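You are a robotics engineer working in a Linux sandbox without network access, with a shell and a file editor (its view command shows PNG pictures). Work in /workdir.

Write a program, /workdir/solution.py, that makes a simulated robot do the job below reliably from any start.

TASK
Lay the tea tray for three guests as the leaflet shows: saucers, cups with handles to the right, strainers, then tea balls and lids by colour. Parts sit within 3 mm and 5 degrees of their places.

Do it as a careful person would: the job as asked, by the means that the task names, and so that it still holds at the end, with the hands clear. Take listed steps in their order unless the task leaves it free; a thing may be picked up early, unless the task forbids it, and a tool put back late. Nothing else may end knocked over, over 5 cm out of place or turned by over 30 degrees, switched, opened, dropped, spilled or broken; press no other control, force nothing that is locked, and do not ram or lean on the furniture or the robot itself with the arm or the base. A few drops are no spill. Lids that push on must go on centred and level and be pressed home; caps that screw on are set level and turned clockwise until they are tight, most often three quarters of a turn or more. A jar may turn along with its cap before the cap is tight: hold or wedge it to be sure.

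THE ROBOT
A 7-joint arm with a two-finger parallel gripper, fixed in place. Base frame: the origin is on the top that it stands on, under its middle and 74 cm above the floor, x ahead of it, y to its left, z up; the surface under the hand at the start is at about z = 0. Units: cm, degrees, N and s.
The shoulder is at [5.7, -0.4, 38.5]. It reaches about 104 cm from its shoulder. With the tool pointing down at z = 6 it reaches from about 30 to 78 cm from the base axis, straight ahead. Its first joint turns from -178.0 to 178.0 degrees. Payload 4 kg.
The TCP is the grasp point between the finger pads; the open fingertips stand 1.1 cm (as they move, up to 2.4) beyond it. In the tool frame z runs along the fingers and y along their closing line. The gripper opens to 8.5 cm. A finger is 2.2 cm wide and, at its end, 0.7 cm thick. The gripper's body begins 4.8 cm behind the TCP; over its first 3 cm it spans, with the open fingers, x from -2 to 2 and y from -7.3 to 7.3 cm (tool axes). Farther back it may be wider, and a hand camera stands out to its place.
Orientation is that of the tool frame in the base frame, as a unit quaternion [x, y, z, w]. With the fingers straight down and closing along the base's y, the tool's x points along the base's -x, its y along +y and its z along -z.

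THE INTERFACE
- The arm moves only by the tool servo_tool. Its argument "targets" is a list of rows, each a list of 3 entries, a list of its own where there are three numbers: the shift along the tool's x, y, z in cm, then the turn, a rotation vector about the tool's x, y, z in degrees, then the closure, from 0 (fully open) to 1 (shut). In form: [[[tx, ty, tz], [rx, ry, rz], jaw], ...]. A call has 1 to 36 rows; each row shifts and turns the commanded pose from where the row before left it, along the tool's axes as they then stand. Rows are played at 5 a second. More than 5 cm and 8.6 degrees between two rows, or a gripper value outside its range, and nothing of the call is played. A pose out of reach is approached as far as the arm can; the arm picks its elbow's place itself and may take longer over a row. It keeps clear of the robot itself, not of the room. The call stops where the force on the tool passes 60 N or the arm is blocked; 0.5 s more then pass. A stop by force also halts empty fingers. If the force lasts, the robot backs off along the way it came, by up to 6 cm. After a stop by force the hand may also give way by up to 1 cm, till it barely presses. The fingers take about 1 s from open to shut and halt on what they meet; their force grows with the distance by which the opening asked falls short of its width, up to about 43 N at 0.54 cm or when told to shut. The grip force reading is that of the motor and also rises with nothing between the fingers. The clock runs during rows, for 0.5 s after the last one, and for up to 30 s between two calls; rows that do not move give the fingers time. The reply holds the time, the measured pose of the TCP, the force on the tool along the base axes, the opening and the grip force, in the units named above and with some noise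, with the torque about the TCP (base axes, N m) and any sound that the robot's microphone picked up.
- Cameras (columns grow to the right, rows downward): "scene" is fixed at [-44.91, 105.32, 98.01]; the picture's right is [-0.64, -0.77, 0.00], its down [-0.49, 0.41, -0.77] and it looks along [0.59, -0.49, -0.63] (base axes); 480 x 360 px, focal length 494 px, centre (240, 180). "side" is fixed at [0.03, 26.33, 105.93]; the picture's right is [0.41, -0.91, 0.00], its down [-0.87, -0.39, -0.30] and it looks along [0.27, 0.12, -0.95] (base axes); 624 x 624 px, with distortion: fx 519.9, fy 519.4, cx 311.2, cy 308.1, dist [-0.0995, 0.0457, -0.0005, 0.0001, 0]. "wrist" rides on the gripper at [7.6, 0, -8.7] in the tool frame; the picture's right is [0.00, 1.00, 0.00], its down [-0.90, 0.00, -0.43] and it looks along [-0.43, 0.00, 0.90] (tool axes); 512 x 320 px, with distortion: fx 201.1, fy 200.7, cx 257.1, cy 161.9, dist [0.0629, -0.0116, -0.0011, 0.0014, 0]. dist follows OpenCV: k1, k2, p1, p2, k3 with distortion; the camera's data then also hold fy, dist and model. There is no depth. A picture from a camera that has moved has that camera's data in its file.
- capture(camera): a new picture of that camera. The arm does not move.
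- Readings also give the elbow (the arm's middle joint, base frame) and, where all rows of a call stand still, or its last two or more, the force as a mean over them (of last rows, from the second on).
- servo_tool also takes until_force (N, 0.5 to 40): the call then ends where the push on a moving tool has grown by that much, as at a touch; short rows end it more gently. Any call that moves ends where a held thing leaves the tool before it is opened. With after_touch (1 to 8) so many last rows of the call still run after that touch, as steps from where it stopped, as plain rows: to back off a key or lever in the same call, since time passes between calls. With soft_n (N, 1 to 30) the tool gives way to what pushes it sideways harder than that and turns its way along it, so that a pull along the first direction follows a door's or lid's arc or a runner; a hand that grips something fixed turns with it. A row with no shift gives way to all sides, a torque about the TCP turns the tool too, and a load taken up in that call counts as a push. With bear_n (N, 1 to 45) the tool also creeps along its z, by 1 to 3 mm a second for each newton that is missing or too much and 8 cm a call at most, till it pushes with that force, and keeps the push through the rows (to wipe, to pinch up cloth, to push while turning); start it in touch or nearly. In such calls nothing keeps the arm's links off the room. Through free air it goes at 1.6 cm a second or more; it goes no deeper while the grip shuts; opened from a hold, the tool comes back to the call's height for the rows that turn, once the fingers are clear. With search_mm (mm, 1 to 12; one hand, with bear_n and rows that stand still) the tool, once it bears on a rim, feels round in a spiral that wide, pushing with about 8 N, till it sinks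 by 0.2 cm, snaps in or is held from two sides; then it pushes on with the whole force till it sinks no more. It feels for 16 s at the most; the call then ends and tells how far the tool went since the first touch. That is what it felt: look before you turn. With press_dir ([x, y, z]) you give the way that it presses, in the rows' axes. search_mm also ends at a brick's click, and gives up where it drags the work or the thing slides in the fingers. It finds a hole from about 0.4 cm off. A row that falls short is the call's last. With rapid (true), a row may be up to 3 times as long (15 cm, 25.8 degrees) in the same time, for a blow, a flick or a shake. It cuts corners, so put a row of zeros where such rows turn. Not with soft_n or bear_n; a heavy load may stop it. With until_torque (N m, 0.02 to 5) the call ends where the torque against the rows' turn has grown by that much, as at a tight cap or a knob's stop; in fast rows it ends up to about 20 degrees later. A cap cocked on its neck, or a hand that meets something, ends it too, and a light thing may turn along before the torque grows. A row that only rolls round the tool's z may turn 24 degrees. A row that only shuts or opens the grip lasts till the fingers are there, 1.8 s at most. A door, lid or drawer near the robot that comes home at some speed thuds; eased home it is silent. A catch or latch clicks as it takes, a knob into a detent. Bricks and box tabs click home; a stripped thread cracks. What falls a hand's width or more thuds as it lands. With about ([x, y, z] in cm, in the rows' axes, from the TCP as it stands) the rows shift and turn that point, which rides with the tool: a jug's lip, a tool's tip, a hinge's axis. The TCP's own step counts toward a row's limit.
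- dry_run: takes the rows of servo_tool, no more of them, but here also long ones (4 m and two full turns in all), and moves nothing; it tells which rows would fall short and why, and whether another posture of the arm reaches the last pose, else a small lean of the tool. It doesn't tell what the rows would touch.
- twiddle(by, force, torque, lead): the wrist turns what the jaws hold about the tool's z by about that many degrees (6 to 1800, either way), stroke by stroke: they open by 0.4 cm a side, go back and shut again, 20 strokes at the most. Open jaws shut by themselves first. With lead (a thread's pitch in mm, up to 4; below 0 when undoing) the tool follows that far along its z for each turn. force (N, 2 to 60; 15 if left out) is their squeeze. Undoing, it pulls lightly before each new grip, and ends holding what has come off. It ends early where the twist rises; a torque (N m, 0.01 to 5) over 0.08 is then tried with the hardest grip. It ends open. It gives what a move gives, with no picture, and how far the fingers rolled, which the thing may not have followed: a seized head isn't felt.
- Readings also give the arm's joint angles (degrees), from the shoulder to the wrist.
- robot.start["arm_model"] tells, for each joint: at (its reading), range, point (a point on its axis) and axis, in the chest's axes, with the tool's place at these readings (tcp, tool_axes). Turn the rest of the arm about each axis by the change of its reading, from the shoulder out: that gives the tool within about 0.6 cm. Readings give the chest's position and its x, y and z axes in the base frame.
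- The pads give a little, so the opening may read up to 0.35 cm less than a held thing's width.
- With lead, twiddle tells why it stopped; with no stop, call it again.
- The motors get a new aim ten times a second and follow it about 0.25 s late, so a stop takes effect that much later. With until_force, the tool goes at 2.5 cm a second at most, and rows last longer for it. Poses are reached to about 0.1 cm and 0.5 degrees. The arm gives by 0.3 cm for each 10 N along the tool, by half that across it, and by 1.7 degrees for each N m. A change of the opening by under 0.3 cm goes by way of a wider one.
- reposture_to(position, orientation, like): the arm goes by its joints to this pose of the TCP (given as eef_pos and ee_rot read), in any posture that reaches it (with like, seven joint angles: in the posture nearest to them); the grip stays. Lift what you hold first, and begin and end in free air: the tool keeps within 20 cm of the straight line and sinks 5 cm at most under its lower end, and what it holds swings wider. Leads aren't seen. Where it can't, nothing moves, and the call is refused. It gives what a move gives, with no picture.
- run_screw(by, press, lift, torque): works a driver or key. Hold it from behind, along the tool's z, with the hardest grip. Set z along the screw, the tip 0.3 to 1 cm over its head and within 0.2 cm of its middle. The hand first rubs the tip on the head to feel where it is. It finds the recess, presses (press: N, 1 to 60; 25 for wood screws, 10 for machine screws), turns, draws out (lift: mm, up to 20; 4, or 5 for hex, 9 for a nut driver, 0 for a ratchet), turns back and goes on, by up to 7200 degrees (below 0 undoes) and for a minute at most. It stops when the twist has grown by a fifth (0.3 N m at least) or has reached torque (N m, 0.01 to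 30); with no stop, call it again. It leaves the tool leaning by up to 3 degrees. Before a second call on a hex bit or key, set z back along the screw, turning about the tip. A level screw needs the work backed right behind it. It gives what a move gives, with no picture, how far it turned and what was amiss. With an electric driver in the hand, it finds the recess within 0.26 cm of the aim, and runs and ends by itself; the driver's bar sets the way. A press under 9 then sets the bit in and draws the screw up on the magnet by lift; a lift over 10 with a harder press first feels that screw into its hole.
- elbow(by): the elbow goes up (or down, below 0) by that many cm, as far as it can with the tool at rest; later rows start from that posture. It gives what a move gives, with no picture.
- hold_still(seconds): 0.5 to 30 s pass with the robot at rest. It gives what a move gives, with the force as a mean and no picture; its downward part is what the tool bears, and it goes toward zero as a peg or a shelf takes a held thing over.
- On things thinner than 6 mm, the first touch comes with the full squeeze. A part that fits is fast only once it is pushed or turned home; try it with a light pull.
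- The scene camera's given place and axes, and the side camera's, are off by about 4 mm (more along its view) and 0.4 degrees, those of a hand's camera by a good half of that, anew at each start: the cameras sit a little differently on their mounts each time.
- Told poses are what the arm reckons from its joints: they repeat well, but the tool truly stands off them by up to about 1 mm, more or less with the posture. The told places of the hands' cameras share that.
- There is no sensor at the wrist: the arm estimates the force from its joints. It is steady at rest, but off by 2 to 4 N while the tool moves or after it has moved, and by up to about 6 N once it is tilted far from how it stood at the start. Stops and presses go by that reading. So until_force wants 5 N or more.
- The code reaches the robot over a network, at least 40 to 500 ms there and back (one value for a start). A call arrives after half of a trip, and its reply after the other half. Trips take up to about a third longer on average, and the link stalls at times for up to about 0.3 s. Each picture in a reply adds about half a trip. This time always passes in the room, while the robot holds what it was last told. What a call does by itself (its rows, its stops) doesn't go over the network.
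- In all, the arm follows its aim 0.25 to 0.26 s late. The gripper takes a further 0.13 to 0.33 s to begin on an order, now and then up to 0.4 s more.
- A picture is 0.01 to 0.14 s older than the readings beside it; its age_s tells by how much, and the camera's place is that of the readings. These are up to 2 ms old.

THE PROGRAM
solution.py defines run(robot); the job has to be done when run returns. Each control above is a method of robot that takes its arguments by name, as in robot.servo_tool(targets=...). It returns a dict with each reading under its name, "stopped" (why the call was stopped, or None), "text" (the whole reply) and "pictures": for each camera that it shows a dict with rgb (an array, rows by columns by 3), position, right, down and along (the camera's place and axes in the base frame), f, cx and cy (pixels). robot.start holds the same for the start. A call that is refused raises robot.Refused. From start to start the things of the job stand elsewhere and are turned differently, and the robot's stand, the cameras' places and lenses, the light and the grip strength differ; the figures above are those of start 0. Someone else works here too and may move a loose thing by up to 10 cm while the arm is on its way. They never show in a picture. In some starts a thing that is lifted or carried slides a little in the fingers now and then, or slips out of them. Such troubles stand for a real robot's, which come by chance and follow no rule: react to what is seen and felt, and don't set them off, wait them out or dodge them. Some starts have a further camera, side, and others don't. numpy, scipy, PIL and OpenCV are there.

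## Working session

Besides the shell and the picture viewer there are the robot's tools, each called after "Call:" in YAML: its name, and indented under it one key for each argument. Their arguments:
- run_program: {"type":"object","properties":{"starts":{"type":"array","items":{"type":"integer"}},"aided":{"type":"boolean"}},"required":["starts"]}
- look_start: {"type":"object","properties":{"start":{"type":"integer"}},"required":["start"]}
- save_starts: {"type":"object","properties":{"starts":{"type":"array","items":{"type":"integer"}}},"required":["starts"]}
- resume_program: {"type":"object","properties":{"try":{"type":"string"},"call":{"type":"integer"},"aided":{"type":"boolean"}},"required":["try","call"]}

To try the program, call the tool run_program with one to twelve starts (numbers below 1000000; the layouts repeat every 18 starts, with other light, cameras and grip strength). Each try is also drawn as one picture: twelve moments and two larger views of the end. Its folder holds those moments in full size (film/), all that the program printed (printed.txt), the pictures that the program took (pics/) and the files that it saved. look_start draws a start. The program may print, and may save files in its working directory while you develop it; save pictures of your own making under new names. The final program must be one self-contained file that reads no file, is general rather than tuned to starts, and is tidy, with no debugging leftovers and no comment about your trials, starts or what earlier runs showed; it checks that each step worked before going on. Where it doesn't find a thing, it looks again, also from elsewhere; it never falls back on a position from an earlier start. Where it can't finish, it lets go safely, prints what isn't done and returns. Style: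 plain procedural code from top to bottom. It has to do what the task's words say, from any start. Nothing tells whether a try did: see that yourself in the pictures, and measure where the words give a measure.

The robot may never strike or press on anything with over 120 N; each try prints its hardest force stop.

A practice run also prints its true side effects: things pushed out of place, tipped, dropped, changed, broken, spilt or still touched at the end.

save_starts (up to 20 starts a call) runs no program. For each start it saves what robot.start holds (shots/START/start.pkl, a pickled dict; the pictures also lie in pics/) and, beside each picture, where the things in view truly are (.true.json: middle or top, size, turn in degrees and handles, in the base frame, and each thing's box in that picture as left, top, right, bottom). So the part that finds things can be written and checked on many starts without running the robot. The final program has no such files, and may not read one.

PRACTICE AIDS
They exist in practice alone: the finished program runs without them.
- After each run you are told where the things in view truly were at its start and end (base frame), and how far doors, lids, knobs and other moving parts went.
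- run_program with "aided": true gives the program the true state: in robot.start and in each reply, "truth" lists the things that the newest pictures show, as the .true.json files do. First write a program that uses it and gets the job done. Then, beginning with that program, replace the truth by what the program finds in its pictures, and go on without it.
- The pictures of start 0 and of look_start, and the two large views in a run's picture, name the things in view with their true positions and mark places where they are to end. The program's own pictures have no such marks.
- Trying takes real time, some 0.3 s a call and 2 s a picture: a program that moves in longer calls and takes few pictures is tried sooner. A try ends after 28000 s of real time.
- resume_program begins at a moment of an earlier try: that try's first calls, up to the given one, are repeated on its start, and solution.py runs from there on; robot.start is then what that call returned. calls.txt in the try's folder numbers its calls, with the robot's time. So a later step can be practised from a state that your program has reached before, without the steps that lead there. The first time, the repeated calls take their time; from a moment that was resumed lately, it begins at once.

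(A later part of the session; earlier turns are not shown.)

```bash
cd /workdir; cat src/p3.py
```

```text
# ---------------------------------------------------------------- finding things

# Two circles on or round each part; the first shows more of its colour than the second.
# Height, first radius, second radius.
BANDS = {"cup": (7.2, 2.8, 1.9), "lid": (1.1, 2.2, 3.7), "strainer": (4.5, 2.6, 2.0),
         "saucer": (2.0, 3.8, 4.9), "ball": (1.3, 0.6, 2.1)}
LYING_BANDS = (3.0, 2.0, 6.0)
# Where the camera looks: x and y from the tray, distance, and its bearing from the tray's x.
TRAY_VIEWS = [(0, -4, 32, 90), (-3, 0, 23, 180), (3, 0, 23, 0)]
TABLE_VIEWS = [(32, 6, 34, 20), (32, -4, 32, 110), (0, -20, 32, 90), (-28, -10, 32, 160),
               (-30, 4, 34, 90)]
WIDER_VIEWS = [(-40, 8, 40, 150), (-35, -25, 38, 120), (-12, -16, 28, 180), (15, -14, 28, 20),
               (42, -16, 38, 60), (42, 16, 38, 60), (24, 0, 28, 70)]
GOOD = 0.55  # the least score of a fit that is believed
STIFF = 1e-3


def name_of(part):
    return f"{part.colour} {part.kind}" if part.colour else part.kind


def laid(job, kind, place):
    return next((part for part in job.parts if part.kind == kind and part.place == place), None)


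def is_open(job, kind, place):
    """Whether a place waits for a part of this kind."""
    below = RESTS[kind][0]
    return not laid(job, kind, place) and (below == "tray" or laid(job, below, place))


def goal_of(job, kind, place):
    """Where a part belongs, going by what it is to rest on."""
    below, height, _ = RESTS[kind]
    foot = apply(job.tray, [RING_X[place], 0, 0])
    if below != "tray":
        support = laid(job, below, place).pose[:3, 3]
        # A cup has play in its saucer, so it is aimed between that and the ring.
        foot = np.r_[(support + foot)[:2] / 2, support[2]] if kind == "cup" else support
    return shift(*foot + height * UP) @ turn(z=bearing(job.tray[:3, 0]))


def level_grid(xs, ys):
    return np.stack([*np.meshgrid(xs, ys), np.zeros((len(ys), len(xs)))], -1)


def spot_tray(views):
    """The best match of the tray's shape to what is bamboo in the pictures, and its score."""
    points = level_grid(np.arange(-60, 105, 0.5), np.arange(-100, 100, 0.5)) + [0, 0, 2.2]
    bamboo = np.max([sample(view.tones["bamboo"] * view.free, project(view, points))
                     for view in views], axis=0)
    patch = level_grid(*[np.arange(-20, 20.1, 0.5)] * 2)
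    best = 0, None
    for angle in range(0, 180, 3):
        over = (np.abs(apply(turn(z=-angle), patch)[..., :2]) - TRAY_HALF).max(-1)
        inside, rim, margin = over < 0, (over < 0) & (over > -1.2), (over > 0.6) & (over < 2.6)
        kernel = (inside / inside.sum() + rim / rim.sum()) / 2 - margin / margin.sum()
        scores = cv2.filter2D(bamboo, -1, np.float32(kernel), borderType=cv2.BORDER_CONSTANT)
        if scores.max() > best[0]:
            x, y, _ = points.reshape(-1, 3)[scores.argmax()]
            pose = shift(x, y, MAT_TOP) @ turn(z=angle)
            best = scores.max(), pose if pose[:2, 1] @ [x, y] > 0 else pose @ turn(z=180)
    return best


def spots(job, views, colour, bands):
    """Free places on the table where the pictures show these bands, the clearest first."""
    pitch, (height, *radii) = 0.3, bands
    points = apply(job.room, level_grid(np.arange(-56, 62, pitch), np.arange(-44, 31, pitch)))
    steps = [(circle(radius / pitch, 0, 12)[:, 1::-1]).round().astype(int) for radius in radii]
    scores = []
    for ground in (0, MAT_TOP):
        layer = points + [0, 0, ground + height]
        votes, count = 0, 4
        for view in views:
            pixels = project(view, layer)
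            image, free = sample(view.tones[colour], pixels), sample(view.free, pixels)
            free *= np.minimum(1, 32 / np.linalg.norm(layer - view.pose[:3, 3], axis=-1)) ** 3
            for first, second in zip(*steps):
                weight = np.minimum(np.roll(free, first, (0, 1)), np.roll(free, second, (0, 1)))
                rise = np.roll(image, first, (0, 1)) - np.roll(image, second, (0, 1))
                votes, count = votes + weight * np.clip(3 * rise, -1, 1), count + weight
        scores.append(votes / count)
    best = np.max(scores, axis=0)
    peaks = (best >= cv2.dilate(best, np.ones((13, 13)))) & (best > 0.2)
    places = points[peaks] + np.outer(np.argmax(scores, axis=0)[peaks], [0, 0, MAT_TOP])
    places = places[np.argsort(-best[peaks])]
    return places[distance(obstacles(job), places + [0, 0, 1.3]) > 0.35]


def blockers_for(job, part, pose):
    """The solids that may hide a part at this pose."""
    solids = solids_of([other for other in resting(job, part)
                        if flat_gap(other.pose[:3, 3], pose[:3, 3]) < 16])
    if part.kind == "ball":  # it shows through the mouth of a strainer that it lies in
        solids = [solid for solid in solids if distance([solid], middle("ball", pose)) > 0]
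    return solids


def aim_handle(part, pose, views):
    """Turn a cup about its axis so that its handle covers the most of its colour."""
    if part.kind != "cup":
        return pose
    angles = np.arange(0, 360, 4)
    line = np.vstack([np.linspace(a, b, 4) for a, b in zip(HANDLE_LINE[1:-2], HANDLE_LINE[2:-1])])
    points = np.array([apply(pose @ turn(z=angle), line) for angle in angles])
    body = [box(pose @ turn(z=angle), ((-2.2, -2.2, 0), (2.2, 2.2, 7.2))) for angle in (0, 30, 60)]
    scores = 0
    for view in views:
        steps = np.arange(-9, 9, 0.7)[:, None, None, None]
        clear = distance(body, points + steps * unit(view.pose[:3, 3] - points)).min(0) > 0.2
        pixels = project(view, points)
        tone = sample(view.tones[part.colour], pixels)
        scores = scores + ((tone - 0.3) * clear * sample(view.free, pixels)).sum(1)
    return pose @ turn(z=angles[np.argmax(scores)])


def upright(pose, height):
    """The same pose with the axis straight up and the foot at this height."""
    return shift(*pose[:2, 3], height) @ turn(z=bearing(pose[:3, 0]))


def fit_standing(job, part, guess, views):
    """Fit a part that stands on the table, the mat or the tray, or aslant on some edge."""
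    blockers = blockers_for(job, part, guess)
    twist = 8 if part.kind == "cup" else STIFF
    if part.kind == "ball":
        return fit(part, guess, views, [1, 1, 0.3, STIFF, STIFF, STIFF], (5, 3, 2), blockers)
    guess = aim_handle(part, guess, views)
    free = fit(part, guess, views, [1.5, 1.5, 0.7, 12, 12, twist], (7, 5, 3, 2), blockers, guess)
    if free.score < GOOD / 2:
        return free
    if part.kind == "cup":
        free = fit(part, aim_handle(part, free.pose, views), views, [1, 1, 0.7, 12, 12, twist],
                   (4, 2, 2), blockers, free.pose)
    top = apply(free.pose, [0, 0, BANDS[part.kind][0]])
    ground = MAT_TOP * (top[2] - BANDS[part.kind][0] > MAT_TOP / 2)
    if (np.abs(apply(inverse(job.tray), top)[:2]) < TRAY_HALF).all():
        ground = MAT_TOP + TRAY_FLOOR
    level = fit(part, shift(*top[:2], ground) @ turn(z=bearing(free.pose[:3, 0])), views,
                [1, 1, STIFF, STIFF, STIFF, twist], (4, 2, 2), blockers)
    return free if tilt_of(free.pose) > 7.5 and free.score > level.score + 0.02 else level


def fit_seated(job, part, goal, views):
    """Fit a part that has come down in or near one of its places on the tray."""
    twist = 8 if part.kind == "cup" else STIFF
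    return fit(part, aim_handle(part, goal, views), views, [1, 1, 0.3, 4, 4, twist], (7, 5, 3, 2),
               blockers_for(job, part, goal))


def fit_lying(job, part, place, views):
    """Fit a cup or strainer that lies on its side."""
    blockers, fits = blockers_for(job, part, shift(*place)), []
    lying = turn(y=90) @ shift(z=-HEIGHT[part.kind] / 2)
    for angle in range(0, 360, 30):
        found = SimpleNamespace(pose=shift(*place + RADIUS[part.kind] * UP) @ turn(z=angle) @ lying)
        for reaches in ((12, 8, 5), (5, 3, 2)):
            guess = aim_handle(part, found.pose, views)
            axes = turn(z=bearing(guess[:3, 2]))
            found = fit(part, guess, views, [2, 2, 0.3, 8, 3, 20], reaches, blockers, axes)
        fits.append(found)
    return max(fits, key=lambda found: found.score)


def believed(found):
    return found.score > GOOD and found.seen > 0.5


def find_parts(job, views):
    """Look through the pictures for every part whose place is not known."""
    for part in job.parts:
        if part.pose is not None:
            continue
        places = spots(job, views, part.colour, BANDS[part.kind])[:5]
        fits = [fit_standing(job, part, shift(*place), views) for place in places]
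        fits += [fit_seated(job, part, goal_of(job, part.kind, place), views)
                 for place in range(3) if is_open(job, part.kind, place)]
        if part.kind in RIMS and not any(found.score > 0.7 for found in fits):
            places = spots(job, views, part.colour, LYING_BANDS)[:3]
            fits += [fit_lying(job, part, place, views) for place in places]
        fits = [found for found in fits if believed(found)]
        if fits:
            part.pose = max(fits, key=lambda found: found.score * found.seen / (found.seen + 0.3)).pose


def look_from(job, point, distance, side=None):
    travel(job, view_pose(job, point, distance, side))
    return look(job)


def look_round(job, places):
    views = []
    for x, y, distance, side in places:
        try:
            views.append(look_from(job, apply(job.room, [x, y, 2]), distance,
                                   side + bearing(job.room[:3, 0])))
        except Trouble as trouble:
            print(f"One view is left out: {trouble}.")
    return views


def find_tray(job):
    """Find the tray in the first pictures, or else with the wrist camera, round the base."""
    views = [make_view(picture, grey_of([picture])) for picture in job.robot.start["pictures"].values()]
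    score, pose = spot_tray(views)
    for around in (0, 40, -40, 80, -80):
        if score > 0.4:
            break
        here = polar(tool_pose(job))
        there = np.array([around, 36, 30, 0, 0, 0])
        follow(job, [[from_polar(*values) for values in np.linspace(here, there, 20)]])
        score, pose = spot_tray([look(job)])
    if score <= 0.4:
        raise Trouble("the tray is not to be seen")
    job.tray, job.room = pose, shift(z=-MAT_TOP) @ pose


def survey(job):
    """Fit the tray and the wrist camera's seat, then find every part."""
    find_tray(job)
    views = look_round(job, TRAY_VIEWS[:1])
    score, pose = spot_tray(views)
    job.tray = fit_tray(job, pose if score > 0.4 else job.tray, views, [2, 2, STIFF, 4], (10, 7, 4, 2)).pose
    if flat_gap(job.tray[:3, 3], job.room[:3, 3]) < 4:
        job.room = shift(z=-MAT_TOP) @ job.tray
    views += look_round(job, TRAY_VIEWS[1:] + TABLE_VIEWS)
    job.grey = grey_of([view.picture for view in views])
    found = fit_tray(job, job.tray, views, [2, 2, STIFF, 3] + [0.3] * 3 + [0.4] * 3, (6, 4, 3, 2, 2))
    if found.score < 0.6:
        raise Trouble("the tray's rings do not show clearly")
    job.tray, job.mount = found.pose, found.mount
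    views = [wrist_view(job, view.picture, view.tool, FULL_GAP) for view in views]
    find_parts(job, views)
    search(job, views, WIDER_VIEWS)


def search(job, views, places):
    """Look from one place after another until every part is found."""
    for place in places:
        if all(part.pose is not None for part in job.parts):
            return
        views = views + look_round(job, [place])
        find_parts(job, views)
```

```bash
cd /workdir; cat src/p4.py; cat src/p5.py; cat src/devlog.py
```

```text
# ---------------------------------------------------------------- choosing grips

# The opening on the way in, and the width that is held.
OPENING = {"saucer": FULL_GAP, "cup": 7.8, "strainer": 7.2, "ball": 4.2, "lid": 3.4}
WIDTH = {"saucer": 8.35, "cup": 6.0, "strainer": 5.8, "ball": 2.6, "lid": 1.54}
BALL_GAP = 2.47  # the full squeeze would crush a tea ball
# The height at which the pads meet a part, and how far the fingertips pass that point.
CONTACT = {"saucer": (1.65, 0.5), "cup": (5.8, 1.5), "strainer": (4.4, 0.5), "ball": (1.35, 0.5),
           "lid": (2.5, 0.5)}
LEANS, SAUCER_LEANS = (-24, -12, 0, 12, 24), (0, 10, 20, 30, 40)
SAUCER_CHORD = 1.35  # a saucer is wider than the hand opens, so it is held this far off its middle
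SAUCER_RUN = 1.0  # the fingers come down this much farther out and then slide in
LYING = 45  # a part that is tilted by more lies on its side
SIDES = np.arange(0, 360, 6)
SPINS = np.array([turn(z=side) for side in SIDES])


def grasp(kind, lean, height, bite):
    """The tool's pose in a part's frame, with the camera towards its x."""
    x, edge = (-SAUCER_CHORD, -1.1) if kind == "saucer" else (0, 0)
    return shift(x, 0, height) @ hand_down(0, lean) @ shift(edge, 0, bite - fingertip(WIDTH[kind]))


def usual_grasps(kind):
    """Grasps from above, a row for each lean and a column for each side, and what the lean costs."""
    leans = np.array(SAUCER_LEANS if kind == "saucer" else LEANS)
    grasps = np.array([SPINS @ grasp(kind, lean, *CONTACT[kind]) for lean in leans])
    return grasps, np.abs(leans)[:, None] / 40


def way_out(kind, holds):
    """Tool poses in the part's frame, from the grasp on, that take the open fingers off it."""
    back = -unit(holds[..., :3, 0] * [1, 1, 0]) * (SAUCER_RUN if kind == "saucer" else 0)
    ways = np.array([holds] * 4)
    for way, length in zip(ways[1:], (0, 1.8, 6)):
        way[..., :3, 3] += back - length * holds[..., :3, 2]
    return ways


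def effort(job, part, poses, holds):
    """How hard it is to hold a part at these poses by these grasps; 10 and more cannot be done."""
    poses, holds = np.broadcast_arrays(poses, holds)
    ways = way_out(part.kind, holds).reshape(4, -1, 4, 4)
    tools = poses.reshape(-1, 4, 4) @ ways
    cost = strain(tools).reshape(4, -1).max(0)
    room = np.full(len(cost), 3.0)
    balls, solids = hand_balls(WIDTH[part.kind], OPENING[part.kind]), obstacles(job, part)
    for way, tool in zip(ways, tools):
        fine = (cost < 10) & (room > -0.1)
        room[fine] = np.minimum(room[fine], clearance(solids, balls, tool[fine]))
        if part.kind == "cup":
            room[fine] = np.minimum(room[fine], clearance([box(np.eye(4), HANDLE_BOX)], balls, way[fine]))
    cost += 1.5 * np.maximum(1.2 - room, 0) ** 2 + 0.05 * (3 - room) + 10 * (room <= -0.1)
    return cost.reshape(poses.shape[:-2])


def release_pose(kind, goal):
    """Where a part is let go. The fingers do not fit into a strainer, so a ball drops from its rim."""
    return shift(z=RESTS[kind][2] - 0.4) @ goal if kind == "ball" else goal


def choose_grasp(job, part, goal):
    """The best grasp that serves both where the part is and at its goal, and its cost."""
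    grasps, cost = usual_grasps(part.kind)
    there = effort(job, part, release_pose(part.kind, goal), grasps)
    if part.kind == "cup":
        there += 0.5 * (np.abs(wrap(SIDES)) > 90)  # the camera does not see the handle
    else:
        there = there.min(1, keepdims=True)
    cost = cost + there + effort(job, part, part.pose, grasps)
    return grasps.reshape(-1, 4, 4)[cost.argmin()], cost.min()


# ---------------------------------------------------------------- taking and setting down

def clear_above(job, tool, least=0):
    """The lowest pose straight above this one where the hand and its load are well clear."""
    heights = least + np.arange(14)
    poses = np.array([shift(z=height) @ tool for height in heights])
    room = clearance(obstacles(job), loaded_balls(job), poses)
    return poses[np.argmax(np.minimum(room, 2.2) - heights / 100)]


def rise(job):
    move(job, clear_above(job, tool_pose(job), 0.1), 1.2)


def refit(job, part, view, give=0.0):
    """Fit a part close to where it is taken to be; `give` is how far it may have tilted."""
    twist = 5 if part.kind == "cup" else STIFF
    tilt = max(give, 3 if tilt_of(part.pose) > 1 else STIFF) if part.kind != "ball" else STIFF
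    lift = 0.05 if tilt == STIFF else 0.15
    axes = swing_to(UP, part.pose[:3, 2])
    return fit(part, part.pose, [view], [0.7, 0.7, lift, tilt, tilt, twist], (10, 6, 3, 2),
               blockers_for(job, part, part.pose), axes)


def see_held(job):
    """Take a picture and measure in it how the part lies in the fingers."""
    part, view = job.held, look(job)
    if abs(view.gap - WIDTH[part.kind] + 0.1) > 0.6:
        raise Trouble(f"the {name_of(part)} is not in the fingers")
    guess = view.tool @ job.grip
    twist = 3 if part.kind == "cup" else STIFF
    tilt = STIFF if part.kind == "ball" else 1.5
    axes = swing_to(view.tool[:3, 2], -guess[:3, 2]) @ view.tool
    whole = SimpleNamespace(**{**vars(view), "free": view.bare})
    found = fit(part, guess, [whole], [0.5, 0.2, 0.4, tilt / 2, tilt, twist], (12, 7, 4, 2, 2), (), axes)
    slid = np.linalg.norm(found.pose[:3, 3] - guess[:3, 3])
    if found.score < 0.45 or (part.kind == "ball" and slid > 0.8):
        raise Trouble(f"the {name_of(part)} does not show in the fingers")
    job.grip = inverse(view.tool) @ found.pose
    return view


def hover(job, part, hold):
    """Go over a part with the fingers open and look at it once more."""
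    travel(job, part.pose @ way_out(part.kind, hold)[-1], OPENING[part.kind])
    view = look(job)
    found = refit(job, part, view)
    if found.score < 0.7 and tilt_of(part.pose) < LYING:
        found = max(found, fit_standing(job, part, part.pose, [view]), key=lambda found: found.score)
    part.pose = found.pose if believed(found) else None
    if part.pose is None:
        raise Trouble(f"the {name_of(part)} is not where it was")


def take(job, part, hold):
    """From over a part, grip it and lift it."""
    way = part.pose @ way_out(part.kind, hold)[::-1]
    if play(job, paced([tool_pose(job), *way[:3]], 0.5) + paced(way[2:], 0.2) + [way[3]], until_force=8):
        raise Trouble(f"the fingers met something on the way to the {name_of(part)}")
    set_gap(job, BALL_GAP if part.kind == "ball" else 0)
    job.held, job.grip = part, inverse(tool_pose(job)) @ part.pose
    job.grip[1, 3] -= apply(job.grip, [0, 0, hold[2, 3]])[1]
    rise(job)
    see_held(job)


def lower(job, seat, slack):
    """Lower the held part until it rests, which must be within `slack` of the seat's height."""
    near = shift(z=slack) @ seat
    rows = paced([tool_pose(job), near], 0.25) + paced([near, shift(z=-slack - 0.4) @ seat], 0.1)
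    stopped = play(job, rows, until_force=6)
    if not stopped or tool_pose(job)[2, 3] > near[2, 3]:
        raise Trouble(f"the {name_of(job.held)} did not come to rest at the right height")


def let_go(job):
    """Open the fingers and draw them off the part."""
    part = job.held
    part.pose, job.held = tool_pose(job) @ job.grip, None
    way = part.pose @ way_out(part.kind, inverse(job.grip))
    set_gap(job, OPENING[part.kind])
    follow(job, [way[:3]], 0.5)
    move(job, way[3])


# ---------------------------------------------------------------- laying the tray

def see_support(job, kind, place, view):
    """Measure what the part in the hand is to rest on."""
    below = RESTS[kind][0]
    if below == "tray":
        found = fit_tray(job, job.tray, [view], [0.5, 0.5, STIFF, 0.3], (8, 5, 3, 2),
                         solids_of(resting(job)))
    else:
        found = refit(job, laid(job, below, place), view)
    if found.score < GOOD or found.seen < 0.3:
        raise Trouble(f"the {below} is not where it was")
    if below == "tray":
        job.tray = found.pose
    else:
        laid(job, below, place).pose = found.pose


def tool_for(job, goal, side):
    """The tool pose that puts the held part at the goal, a round one with the camera at `side`."""
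    hold = inverse(job.grip)
    if job.held.kind == "cup":
        return goal @ hold
    return shift(*goal[:3, 3]) @ turn(z=side - bearing(hold[:3, 0])) @ hold


def lay(job, place):
    """Carry the held part to its place, seat it, let go and see where it has come to rest."""
    part, kind = job.held, job.held.kind
    goal = release_pose(kind, goal_of(job, kind, place))
    tools = np.array([tool_for(job, goal, side) for side in SIDES])
    spun = tools @ job.grip
    side = SIDES[effort(job, part, spun, inverse(job.grip)).argmin()]

    def seat():
        return tool_for(job, goal_of(job, kind, place), side)

    over = shift(z=RESTS[kind][2] + 0.4)
    back, height = (7, 5) if kind == "saucer" else (4.5, 2)
    beside = shift(*-back * unit(seat()[:3, 0] * [1, 1, 0])) @ over @ seat()
    travel(job, clear_above(job, beside, height))
    see_support(job, kind, place, see_held(job))
    above = shift(z=1) @ over @ seat()
    follow(job, [[tool_pose(job), shift(z=tool_pose(job)[2, 3] - above[2, 3]) @ above, above]], 2)
    see_held(job)
    if kind == "ball":
        lowest = apply(seat(), hand_balls(WIDTH[kind])[:, :3])[:, 2].min()
        rim = laid(job, "strainer", place).pose[2, 3] + HEIGHT["strainer"]
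        move(job, shift(z=rim + 0.25 - lowest) @ seat(), 0.4)
    else:
        move(job, over @ seat(), 0.4)
        lower(job, seat(), 0.5)
    let_go(job)
    part.pose = shift(*part.pose[:2, 3], goal[2, 3]) @ turn(z=bearing(part.pose[:3, 0]))
    if kind == "ball":
        part.pose = goal_of(job, kind, place)
    found = refit(job, part, look(job), give=2)
    part.pose = found.pose if believed(found) else None
    if part.pose is None:
        raise Trouble(f"the {name_of(part)} does not show in its place")


def in_place(job, part, place, tries):
    """Whether a part sits as it should; after several tries the margin to the limit is less."""
    goal, share = goal_of(job, part.kind, place), min(0.7 + 0.08 * tries, 1)
    off = middle(part.kind, part.pose) - middle(part.kind, goal)
    if part.kind == "ball":
        return np.linalg.norm(off) < 1.5
    twist = abs(wrap(bearing(part.pose[:3, 0]) - bearing(goal[:3, 0]))) * (part.kind == "cup")
    return (np.hypot(*off[:2]) < 0.3 * share and abs(off[2]) < 0.5
            and max(twist, tilt_of(part.pose)) < 5 * share)


# ---------------------------------------------------------------- when a part is awkward or lost

# Grasps across a cup or strainer that lies on its side: leans, and heights from the rim down.
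STEEP_LEANS, STEEP_DEPTHS = (45, 57, 70, 90), (-0.2, 0.6, 1.4, 2.7)
SPARE_PLACES = level_grid(np.arange(-8, 35, 3), np.arange(-16, 5, 3)).reshape(-1, 3)  # on the mat


def spare_places(job, part):
    """The roomiest free places on the mat."""
    places = apply(job.room, SPARE_PLACES + MAT_TOP * UP)
    room = distance(tray_solids(job) + solids_of(resting(job, part)), places + 1.5 * UP, 12)
    order = np.argsort(-room)[:14]
    return places[order][room[order] > min(RADIUS[part.kind] + 3.5, room.max() - 0.1)]


def choose_spare_place(job, part, holds, rest):
    """The best of the grasps and spare places for a part turned as `rest`, or round from that."""
    rest = shift(*-middle(part.kind, rest)) @ rest
    rest = shift(z=-part_balls(part.kind, rest)[:, 2].min()) @ rest
    goals = np.array([shift(*place) @ SPINS[::3] @ rest for place in spare_places(job, part)])
    goals = goals.reshape(-1, 4, 4)
    cost = effort(job, part, goals[:, None], holds)
    if tilt_of(rest) > LYING:  # with its mouth to the robot it can be stood up
        cost += 2 * (1 + (unit(goals[:, :2, 3] - SHOULDER[:2]) * goals[:, :2, 2]).sum(1))[:, None]
    return goals[cost.argmin(0)], cost.min(0)


def put_down(job, goal):
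    """Set the held part down on the mat; it is then to be looked for afresh."""
    part = job.held
    travel(job, clear_above(job, goal @ inverse(job.grip), 2))
    see_held(job)
    move(job, shift(z=1.5) @ goal @ inverse(job.grip), 1)
    lower(job, goal @ inverse(job.grip), 1.0)
    let_go(job)


def set_aside(job, part):
    """Stand a part on a free place, or failing that lay it there so that it can be stood up."""
    grasps, cost = usual_grasps(part.kind)
    if tilt_of(part.pose) > LYING and part.kind in RIMS:
        grasps = np.array([SPINS @ grasp(part.kind, lean, HEIGHT[part.kind] - depth, 0.9)
                           for lean in STEEP_LEANS for depth in STEEP_DEPTHS])
        cost = 0
    cost = cost + effort(job, part, part.pose, grasps)
    holds, cost = grasps[np.arange(len(grasps)), cost.argmin(1)], cost.min(1)
    holds, cost = holds[cost < 10], cost[cost < 10]
    for rest in (np.eye(4), part.pose) if len(holds) else ():
        goals, there = choose_spare_place(job, part, holds, rest)
        best = np.argmin(cost + there)
        if cost[best] + there[best] < 10:
            hover(job, part, holds[best])
            take(job, part, holds[best])
            put_down(job, goals[best])
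            return
    raise Trouble(f"the hand cannot get at the {name_of(part)}")


def review(job, views):
    """Forget the place of every part that the pictures do not show there."""
    for part in resting(job):
        found = fit(part, part.pose, views, [0.2, 0.2, 0.1, 1, 1, 2], (3, 2),
                    blockers_for(job, part, part.pose))
        if found.seen > 0.5 and found.score < GOOD:
            part.pose = part.place = None


def look_again(job):
    """Get clear, see what still is where it was, and find the rest."""
    if job.held:
        try:
            see_held(job)
        except Trouble:
            if job.held.kind == "ball" or abs(job.now["finger_gap"] - WIDTH[job.held.kind]) > 0.7:
                job.held.pose, job.held = None, None
    if not job.held:
        set_gap(job, min(job.now["finger_gap"] + 1.5, FULL_GAP))
    spot, side = tool_pose(job)[:3, 3] * [1, 1, 0] + 2 * UP, bearing(tool_pose(job)[:3, 0])
    move(job, clear_above(job, tool_pose(job), 4), 1.2)
    if not job.held:
        set_gap(job, FULL_GAP)
    views = [look_from(job, spot, 30, side + swing) for swing in (0, 90)]
    review(job, views)
    find_parts(job, views)
    search(job, views, TRAY_VIEWS[:1] + TABLE_VIEWS + WIDER_VIEWS)


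# ---------------------------------------------------------------- the job

def do_step(job, kind, place, tries):
    """One try at bringing a part of this kind to this place."""
    goal = goal_of(job, kind, place)
    part = job.held
    if not part:
        loose = [part for part in resting(job) if part.place is None]
        free = [part for part in loose if part.kind == kind and part.colour in (None, COLOURS[place])]
        if not free:
            raise Trouble(f"no {kind} is to be seen")
        near = [part for part in free if flat_gap(part.pose[:3, 3], goal[:3, 3]) < 9]
        plans = [(*choose_grasp(job, part, goal), part) for part in near or free]
        hold, cost, part = min(plans, key=lambda plan: plan[1])
        if kind != "ball" or not in_place(job, part, place, tries):
            if cost >= 10 or tilt_of(part.pose) > LYING:
                set_aside(job, part)
                look_again(job)
                return
            hover(job, part, hold)
        if not in_place(job, part, place, tries):
            take(job, part, hold)
    if job.held:
        lay(job, place)
    if in_place(job, part, place, tries):
        part.place = place
        part.pose = shift(*middle(kind, part.pose)[:2], goal[2, 3]) @ turn(z=bearing(part.pose[:3, 0]))


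def run(robot):
    parts = [SimpleNamespace(kind=kind, colour=None if kind in ("saucer", "strainer") else colour,
                             pose=None, place=None) for kind in BANDS for colour in COLOURS]
    job = SimpleNamespace(robot=robot, now=robot.start, jaw=0.0, held=None, grip=None, parts=parts,
                          mount=np.eye(4), grey=grey_of([robot.start["pictures"]["wrist"]]))
    tries = {(kind, place): 0 for kind in RESTS for place in range(3)}
    try:
        survey(job)
        while True:
            open_steps = [step for step in tries if not laid(job, *step)]
            if not open_steps:
                break
            step = open_steps[0]
            if tries[step] >= 7:
                raise Trouble(f"the {step[0]} could not be laid")
            try:
                do_step(job, *step, tries[step])
            except Trouble as trouble:
                print(f"Looking again: {trouble}.")
                look_again(job)
            tries[step] += 1
        move(job, shift(z=6) @ tool_pose(job))
    except (Trouble, robot.Refused) as trouble:
        print(f"Stopped: {trouble}.")


# ---------------------------------------------------------------- development log
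import pickle, time, traceback
np.set_printoptions(precision=2, suppress=True, linewidth=170)
LOG, OUT, STATE = [], open('log.txt', 'w'), {}
def say(*a):
    print(*a, file=OUT); OUT.flush()
def name(p): return f"{p.colour or ''} {p.kind}"
def err(part, pose, things=None):
    things = STATE.get('truth') if things is None else things
    if not things or pose is None: return ''
    c = apply(pose, [1.25 * (part.kind == 'cup'), 0, HEIGHT[part.kind] / 2])
    ts = [t for t in things if t['name'].split()[-1] == part.kind and (not part.colour or t['name'].startswith(part.colour))]
    if not ts: return 'no truth'
    t = min(ts, key=lambda t: np.linalg.norm(c - t['centre']))
    s = f"err {c - t['centre']} tilt {tilt_of(pose):.1f}/{t['tilt']}"
    return s + (f" yaw {wrap(bearing(pose[:3, 0]) - t['yaw']):.1f}" if part.kind == 'cup' else '')
def look(job):
    reply = job.robot.capture(camera="wrist"); p = dict(reply["pictures"]["wrist"])
    STATE['truth'] = reply.get('truth'); STATE['job'] = job
    p.update(tool=tool_pose(job), truth=reply.get('truth'), gap=job.now["finger_gap"], mount=job.mount, grey=job.grey,
             tray=getattr(job, 'tray', None), room=getattr(job, 'room', None), grip=job.grip, 
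             parts=[(q.kind, q.colour, q.pose, q is job.held) for q in job.parts], places=[q.place for q in job.parts])
    pickle.dump(p, open(f'v{len(LOG):03d}.pkl', 'wb')); LOG.append(0)
    return wrist_view(job, p, tool_pose(job), job.now["finger_gap"])
def hook(fn, after=None, before=None):
    if fn not in globals(): return
    old = globals()[fn]
    def new(*a, **k):
        if before: before(*a, **k)
        try: r = old(*a, **k)
        except Trouble as e:
            if not getattr(e, 'said', 0): say(f'!! {fn}: {e}'); e.said = 1
            raise
        if after: after(r, *a, **k)
        return r
    globals()[fn] = new
def fs(r): return f"v{len(LOG) - 1} s{r.score:.2f}/{r.seen:.2f}"
hook('fit', lambda r, *a, **k: STATE.update(fit=r))
hook('refit', lambda r, job, part, *a, **k: say('  refit', name(part), fs(r), 'd', r.pose[:3, 3] - part.pose[:3, 3], err(part, r.pose)))
hook('see_held', lambda r, job, *a, **k: say('  held', fs(STATE['fit']), 'd', job.grip[:3, 3] - STATE['g'][:3, 3], turn_of(job.grip @ inverse(STATE['g'])).round(1), err(job.held, r.tool @ job.grip), 'gap', job.now['finger_gap'], job.now['grip_force']),
     lambda job, *a, **k: STATE.update(g=job.grip))
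hook('see_support', lambda r, job, kind, *a: kind == 'saucer' and say('  tray', job.tray[:3, 3], round(bearing(job.tray[:3, 0]), 2)))
hook('hover', None, lambda job, part, hold: say('HOVER', name(part), part.pose[:3, 3].round(1), 'polar', polar(part.pose @ hold).round(), 't', job.now['time']))
hook('lower', lambda r, job, seat, *a: say('  touch %.2f' % (tool_pose(job)[2, 3] - seat[2, 3]), job.now['force'], polar(tool_pose(job)).round()))
hook('in_place', lambda r, job, part, place, tries: flat_gap(part.pose[:3, 3], goal_of(job, part.kind, place)[:3, 3]) < 3 and say('  INPLACE' if r else '  !! OFF', name(part), middle(part.kind, part.pose) - middle(part.kind, goal_of(job, part.kind, place)), 'tilt %.1f' % tilt_of(part.pose), 'yaw %.1f' % wrap(bearing(part.pose[:3, 0]) - bearing(job.tray[:3, 0])) if part.kind == 'cup' else ''))
hook('survey', lambda r, job: say('survey', job.mount[:3, 3], turn_of(job.mount), job.tray[:3, 3], [name(p) for p in job.parts if p.pose is None]))
hook('review', lambda r, job, *a: say('  review lost', [name(p) for p in job.parts if p.pose is None], f'v{len(LOG) - 1}'))
hook('find_parts', lambda r, job, *a: STATE.get('up') and say('  found', [(name(p), p.pose[:3, 3].round(1).tolist(), err(p, p.pose)) for p in STATE['lost'] if p.pose is not None], f'v{len(LOG) - 1}'), lambda job, *a: STATE.update(lost=[p for p in job.parts if p.pose is None]))
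hook('set_aside', None, lambda job, part: say('ASIDE', name(part)))
hook('put_down', None, lambda job, goal: say('  putdown', goal[:3, 3], 'tilt', round(tilt_of(goal)), polar(goal @ inverse(job.grip)).round()))
hook('do_step', None, lambda *a: STATE.update(up=1))
hook('travel'); hook('lay'); hook('take'); hook('look_again')
def watch(job):
    seen = STATE.setdefault('seen', {})
    for t in STATE['truth'] or []:
        if t['name'] in ('saucer', 'tea strainer'): continue
        old = seen.get(t['name']); seen[t['name']] = t['centre']
        busy = STATE.get('busy', [])
        if old and np.linalg.norm(np.subtract(old, t['centre'])) > 0.35 and not any(all(w in t['name'].split()[::2] or w == t['name'].split()[-1] for w in b) for b in busy[-2:]):
            say('  ** MOVED', t['name'], old, t['centre'], t['tilt'], f'v{len(LOG) - 1}')
hook('look', lambda r, job: watch(job))
hook('take', None, lambda job, part, *a: STATE.setdefault('busy', []).append(name(part).split()))
_run = run
def run(robot):
    t0 = time.process_time()
    try: _run(robot)
    except Exception: say(traceback.format_exc()); print(traceback.format_exc()[-600:])
    job = STATE['job']; say('END laid', sum(p.place is not None for p in job.parts), 't', job.now['time'], 'cpu', round(time.process_time() - t0))
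```

```bash
cd /workdir; cat dev.py; cat ov.py; cat t6.py; cat src/x1.py src/x2.py; ls runs; ls runs/013_start1 | head -20; cat start0/pics/000_wrist.json
```

```text
import pickle,glob,sys,time,json
exec(''.join(open(f'src/{n}.py').read() for n in ('p1','p2','p3','p4','p5') if glob.glob(f'src/{n}.py')))
from mont import mont
from tr import truth
np.set_printoptions(precision=2,suppress=True,linewidth=170)
def load_views(d,s):
    ps=pickle.load(open(d+'/views.pkl','rb'));g=grey_of(ps);vs=[]
    t=[t for t in truth(s%18) if 'tray' in t['name']][0]
    room=shift(*t['centre'][:2])@turn(z=t['yaw'])
    job=SimpleNamespace(held=None,parts=[],room=room,tray=room@shift(z=0.9),mount=np.eye(4),grey=g)
    for p in ps:
        vs.append(wrist_view(job,p,p['tool'],8.5))
    return job,vs
def crop(view,pts3,size=300,pad=1.25,centre=None,gain=1.4,extra=None):
    uv=project(view,pts3);lo,hi=uv.min(0),uv.max(0);c=(lo+hi)/2;k=size/((hi-lo).max()*pad+6)
    im=cv2.warpAffine(view.rgb,np.array([[k,0,size/2-k*c[0]],[0,k,size/2-k*c[1]]]),(size,size),flags=cv2.INTER_CUBIC)
    im=np.clip(im*gain,0,255).astype(np.uint8)
    ok=sample(view.free,uv)>0.99
    for p,o in zip(uv,ok): cv2.circle(im,tuple(((p-c)*k+size/2).round().astype(int).tolist()),1,(0,255,255) if o else (255,0,255),-1)
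    return im
def show(view,kind,pose,size=300):
    return crop(view,apply(pose,outline(view,kind,pose)[0]),size)
def true_parts(things):
    out=[]
    for t in things:
        n=t['name'];k=n.split()[-1]
        if k not in RADIUS: continue
        c=n.split()[0] if n.split()[0] in COLOURS else None
        pose=shift(*t['centre'])@turn(z=t['yaw'] if k=='cup' else 0)@shift(-1.25 if k=='cup' else 0,0,-HEIGHT[k]/2)
        out.append(SimpleNamespace(kind=k,colour=c,pose=pose,place=None,tilt=t['tilt'] if k!='ball' else 0,t=t))
    return out
def calib(job,vs):
    r=fit_tray(job,job.tray,vs,[2,2,.03,3,.3,.3,.4,.4,.4,.4],(6,4,3,2,2));job.tray=r.pose;job.mount=r.mount
    for v in vs:v.pose=v.told@job.mount
def new_parts():
    return [SimpleNamespace(kind=k,colour=c if k not in('saucer','strainer') else None,pose=None,place=None) for k in ('cup','lid','saucer','strainer','ball') for c in COLOURS]
def compare(job,T,vs,brief=False):
    for p in job.parts:
        if p.pose is None: print('  ',p.kind,p.colour,'MISSING');continue
        c=apply(p.pose,[1.25*(p.kind=='cup'),0,HEIGHT[p.kind]/2])
        q=min([q for q in T if q.kind==p.kind and q.colour==p.colour],key=lambda q:flat_gap(q.t['centre'],c))
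        r=fit(p,p.pose,vs,[STIFF]*6,(2,),blockers_for(job,p,p.pose));e=c-q.t['centre']
        dy=round(wrap(bearing(p.pose[:3,0])-q.t['yaw'])) if p.kind=='cup' else 0
        if not brief or np.abs(e).max()>.3 or q.tilt>0 or tilt_of(p.pose)>1 or abs(dy)>3 or r.score<.7 or r.seen<1.2:
            print('  ',p.kind,p.colour,e,'tilt',round(tilt_of(p.pose)),q.tilt,'yaw',dy,'score',round(r.score,2),'seen',round(r.seen,1))
def rec(d,n):
    p=pickle.load(open(f'{d}/v{n:03d}.pkl','rb'))
    job=SimpleNamespace(mount=p['mount'],grey=p['grey'],tray=p['tray'],room=p['room'],grip=p['grip'],held=None,laid={},now={'finger_gap':p['gap']})
    job.parts=[SimpleNamespace(kind=k,colour=c,pose=q) for k,c,q,h in p['parts']]
    for x,q in zip(job.parts,p.get('places',[None]*15)): x.place=q
    for x,(k,c,q,h) in zip(job.parts,p['parts']):
        if h: job.held=x;x.pose=p['tool']@job.grip
    return job,wrist_view(job,p,p['tool'],p['gap'])
def overlay(job,v,k=2,gain=1.3):
    im=cv2.resize(np.clip(v.picture['rgb']*gain,0,255).astype(np.uint8),None,fx=k,fy=k,interpolation=cv2.INTER_CUBIC)
    def dots(w,col,bl=()):
        ok=in_sight(v,w,bl)
        for q in project(v,w)[ok]: cv2.circle(im,tuple(((q+.5)*k-.5).round().astype(int).tolist()),0 if k<2 else 1,col,-1)
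    for p in job.parts:
        if p.pose is not None and apply(inverse(v.pose),middle(p.kind,p.pose))[2]>3: dots(apply(p.pose,outline(v,p.kind,p.pose)[0]),(0,255,255),blockers_for(job,p,p.pose))
    if job.tray is not None:
        for x in RING_X: dots(apply(job.tray,circle(RING_RADIUS,RING_HEIGHT,30)+[x,0,0]),(255,0,255))
    return im
exec(open('dev.py').read())
d=glob.glob('runs/'+sys.argv[1]+'*')[0];cols=int(sys.argv[2]);k=float(sys.argv[3])
mont([overlay(*rec(d,int(n)),k) for n in sys.argv[4:]],cols,'pics/m.png')
exec(open('dev.py').read())
for d in sys.argv[1:]:
    s=int(d.split('start')[1])
    job,vs=load_views(d,s);calib(job,vs);job.room=shift(z=-.9)@job.tray
    job.parts=new_parts();t0=time.time();find_parts(job,vs);print(s,'time',round(time.time()-t0),'mount',job.mount[:3,3],turn_of(job.mount),job.tray[:2,3])
    compare(job,true_parts(truth(s%18)),vs,True)

def tp(things):
    out=[]
    for t in things:
        n=t['name'];k=n.split()[-1]
        if k not in RADIUS: continue
        c=n.split()[0] if n.split()[0] in COLOURS else None
        pose=shift(*t['centre'])@turn(z=t['yaw'] if k=='cup' else 0)@shift(-1.25 if k=='cup' else 0,0,-HEIGHT[k]/2)
        out.append(SimpleNamespace(kind=k,colour=c,pose=pose,place=None))
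    return out
def truejob(robot):
    T=robot.start['truth'];t=[t for t in T if 'tray' in t['name']][0]
    room=shift(*t['centre'][:2])@turn(z=t['yaw'])@shift(y=-.17)
    return SimpleNamespace(robot=robot,now=robot.start,jaw=0.0,held=None,grip=None,parts=tp(T),laid={},mount=np.eye(4),grey=grey_of([robot.start["pictures"]["wrist"]]),room=room,tray=room@shift(z=.9))
def tsaucer(part):
    return min([t for t in STATE['truth'] if t['name']=='saucer'],key=lambda t:flat_gap(t['centre'],part.pose[:3,3]))
def run(robot):
    global SAUCER_CHORD,SAUCER_RUN
    SAUCER_CHORD,SAUCER_RUN=0.9,1.3
    job=truejob(robot)
    views=look_round(job,TRAY_VIEWS);found = fit_tray(job, job.tray, views, [2, 2, STIFF, 3] + [0.3] * 3 + [0.4] * 3, (6, 4, 3, 2, 2));job.mount=found.mount
    part=max([p for p in job.parts if p.kind=='saucer'],key=lambda p:p.pose[1,3])
    base=bearing(part.pose[:3,3]-SHOULDER);t2=tsaucer(part);home=part.pose[:3,3].copy()-[2,1,0]
    for k in range(24):
        ph=(0,4,7,9,11,14,16,19)[k%8];lean=(10,25,40)[k//8];G=8.0
        side=base;side+=(ph-(side-t2['yaw'])+11.25)%22.5-11.25
        hold=turn(z=side)@grasp('saucer',lean,*CONTACT['saucer'])
        travel(job,part.pose@way_out('saucer',hold)[-1],8.5)
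        v=look(job);t=tsaucer(part);part.pose=shift(*t['centre'][:2],part.pose[2,3]);part.pose=refit(job,part,v).pose;part.pose[2,3]=t['centre'][2]-1
        way=part.pose@way_out('saucer',hold)[::-1]
        st=play(job,paced([tool_pose(job),*way[:3]],0.5)+paced(way[2:],0.2)+[way[3]])
        set_gap(job,G);g=[(job.now['finger_gap'],job.now['grip_force'])]
        up=shift(z=1)@way[3];play(job,[up]);g.append((job.now['finger_gap'],job.now['grip_force']))
        STATE['truth']=job.robot.capture(camera='wrist')['truth'];t2=tsaucer(part)
        loc=apply(inverse(part.pose@turn(z=side)),t2['centre'])-apply(inverse(part.pose@turn(z=side)),t['centre'])
        s='%d ph %.0f %.0f %s %d'%(lean,(side-t['yaw'])%22.5,(side-t2['yaw'])%22.5,loc.round(1),t2['tilt']);d=np.zeros(3)
        if g[-1][0]>8.2 and t2['tilt']<5:
            d=(home-part.pose[:3,3])*[1,1,0];a=shift(z=3)@up;b=shift(-15,8,3)@a
            play(job,paced([up,a],1.2)+paced([a,b],4)+paced([b,shift(*d)@a],4)+paced([shift(*d)@a,shift(*d)@up],2));g.append((job.now['finger_gap'],job.now['grip_force']))
            STATE['truth']=job.robot.capture(camera='wrist')['truth'];t2=tsaucer(part);s+=' %d'%t2['tilt']
        print(s,' '.join('%.2f/%.0f'%x for x in g))
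        way=shift(*d)@way
        play(job,[way[3]]*2)
        set_gap(job,8.5);follow(job,[way[::-1]],1.5)
        part.pose=shift(*t2['centre'][:2],part.pose[2,3])
002_start1
003_start0
004_start10
005_start0
006_start0
007_start0
007_start2
008_start19
008_start20
008_start23
008_start25
008_start27
008_start30
009_start0
010_start0
011_start0
012_start0
012_start22
013_start0
013_start1
013_start3
013_start7
014_start2
015_start2
015_start20
016_start20
016_start38
017_start20
017_start38
calls.txt
film
film.png
log.txt
pics
printed.txt
solution.py
v000.pkl
v001.pkl
v002.pkl
v003.pkl
v004.pkl
v005.pkl
v006.pkl
v007.pkl
v008.pkl
v009.pkl
v010.pkl
v011.pkl
v012.pkl
{"position": [29.33, 7.96, 42.81], "right": [0.0013, 1.0, 0.0013], "down": [0.9021, -0.0018, 0.4316], "along": [0.4316, 0.0005, -0.9021], "f": 201.1, "cx": 257.1, "cy": 161.9, "fy": 200.7, "dist": [0.0629, -0.0116, -0.0011, 0.0014, 0], "model": "radial", "age_s": 0.109}
```

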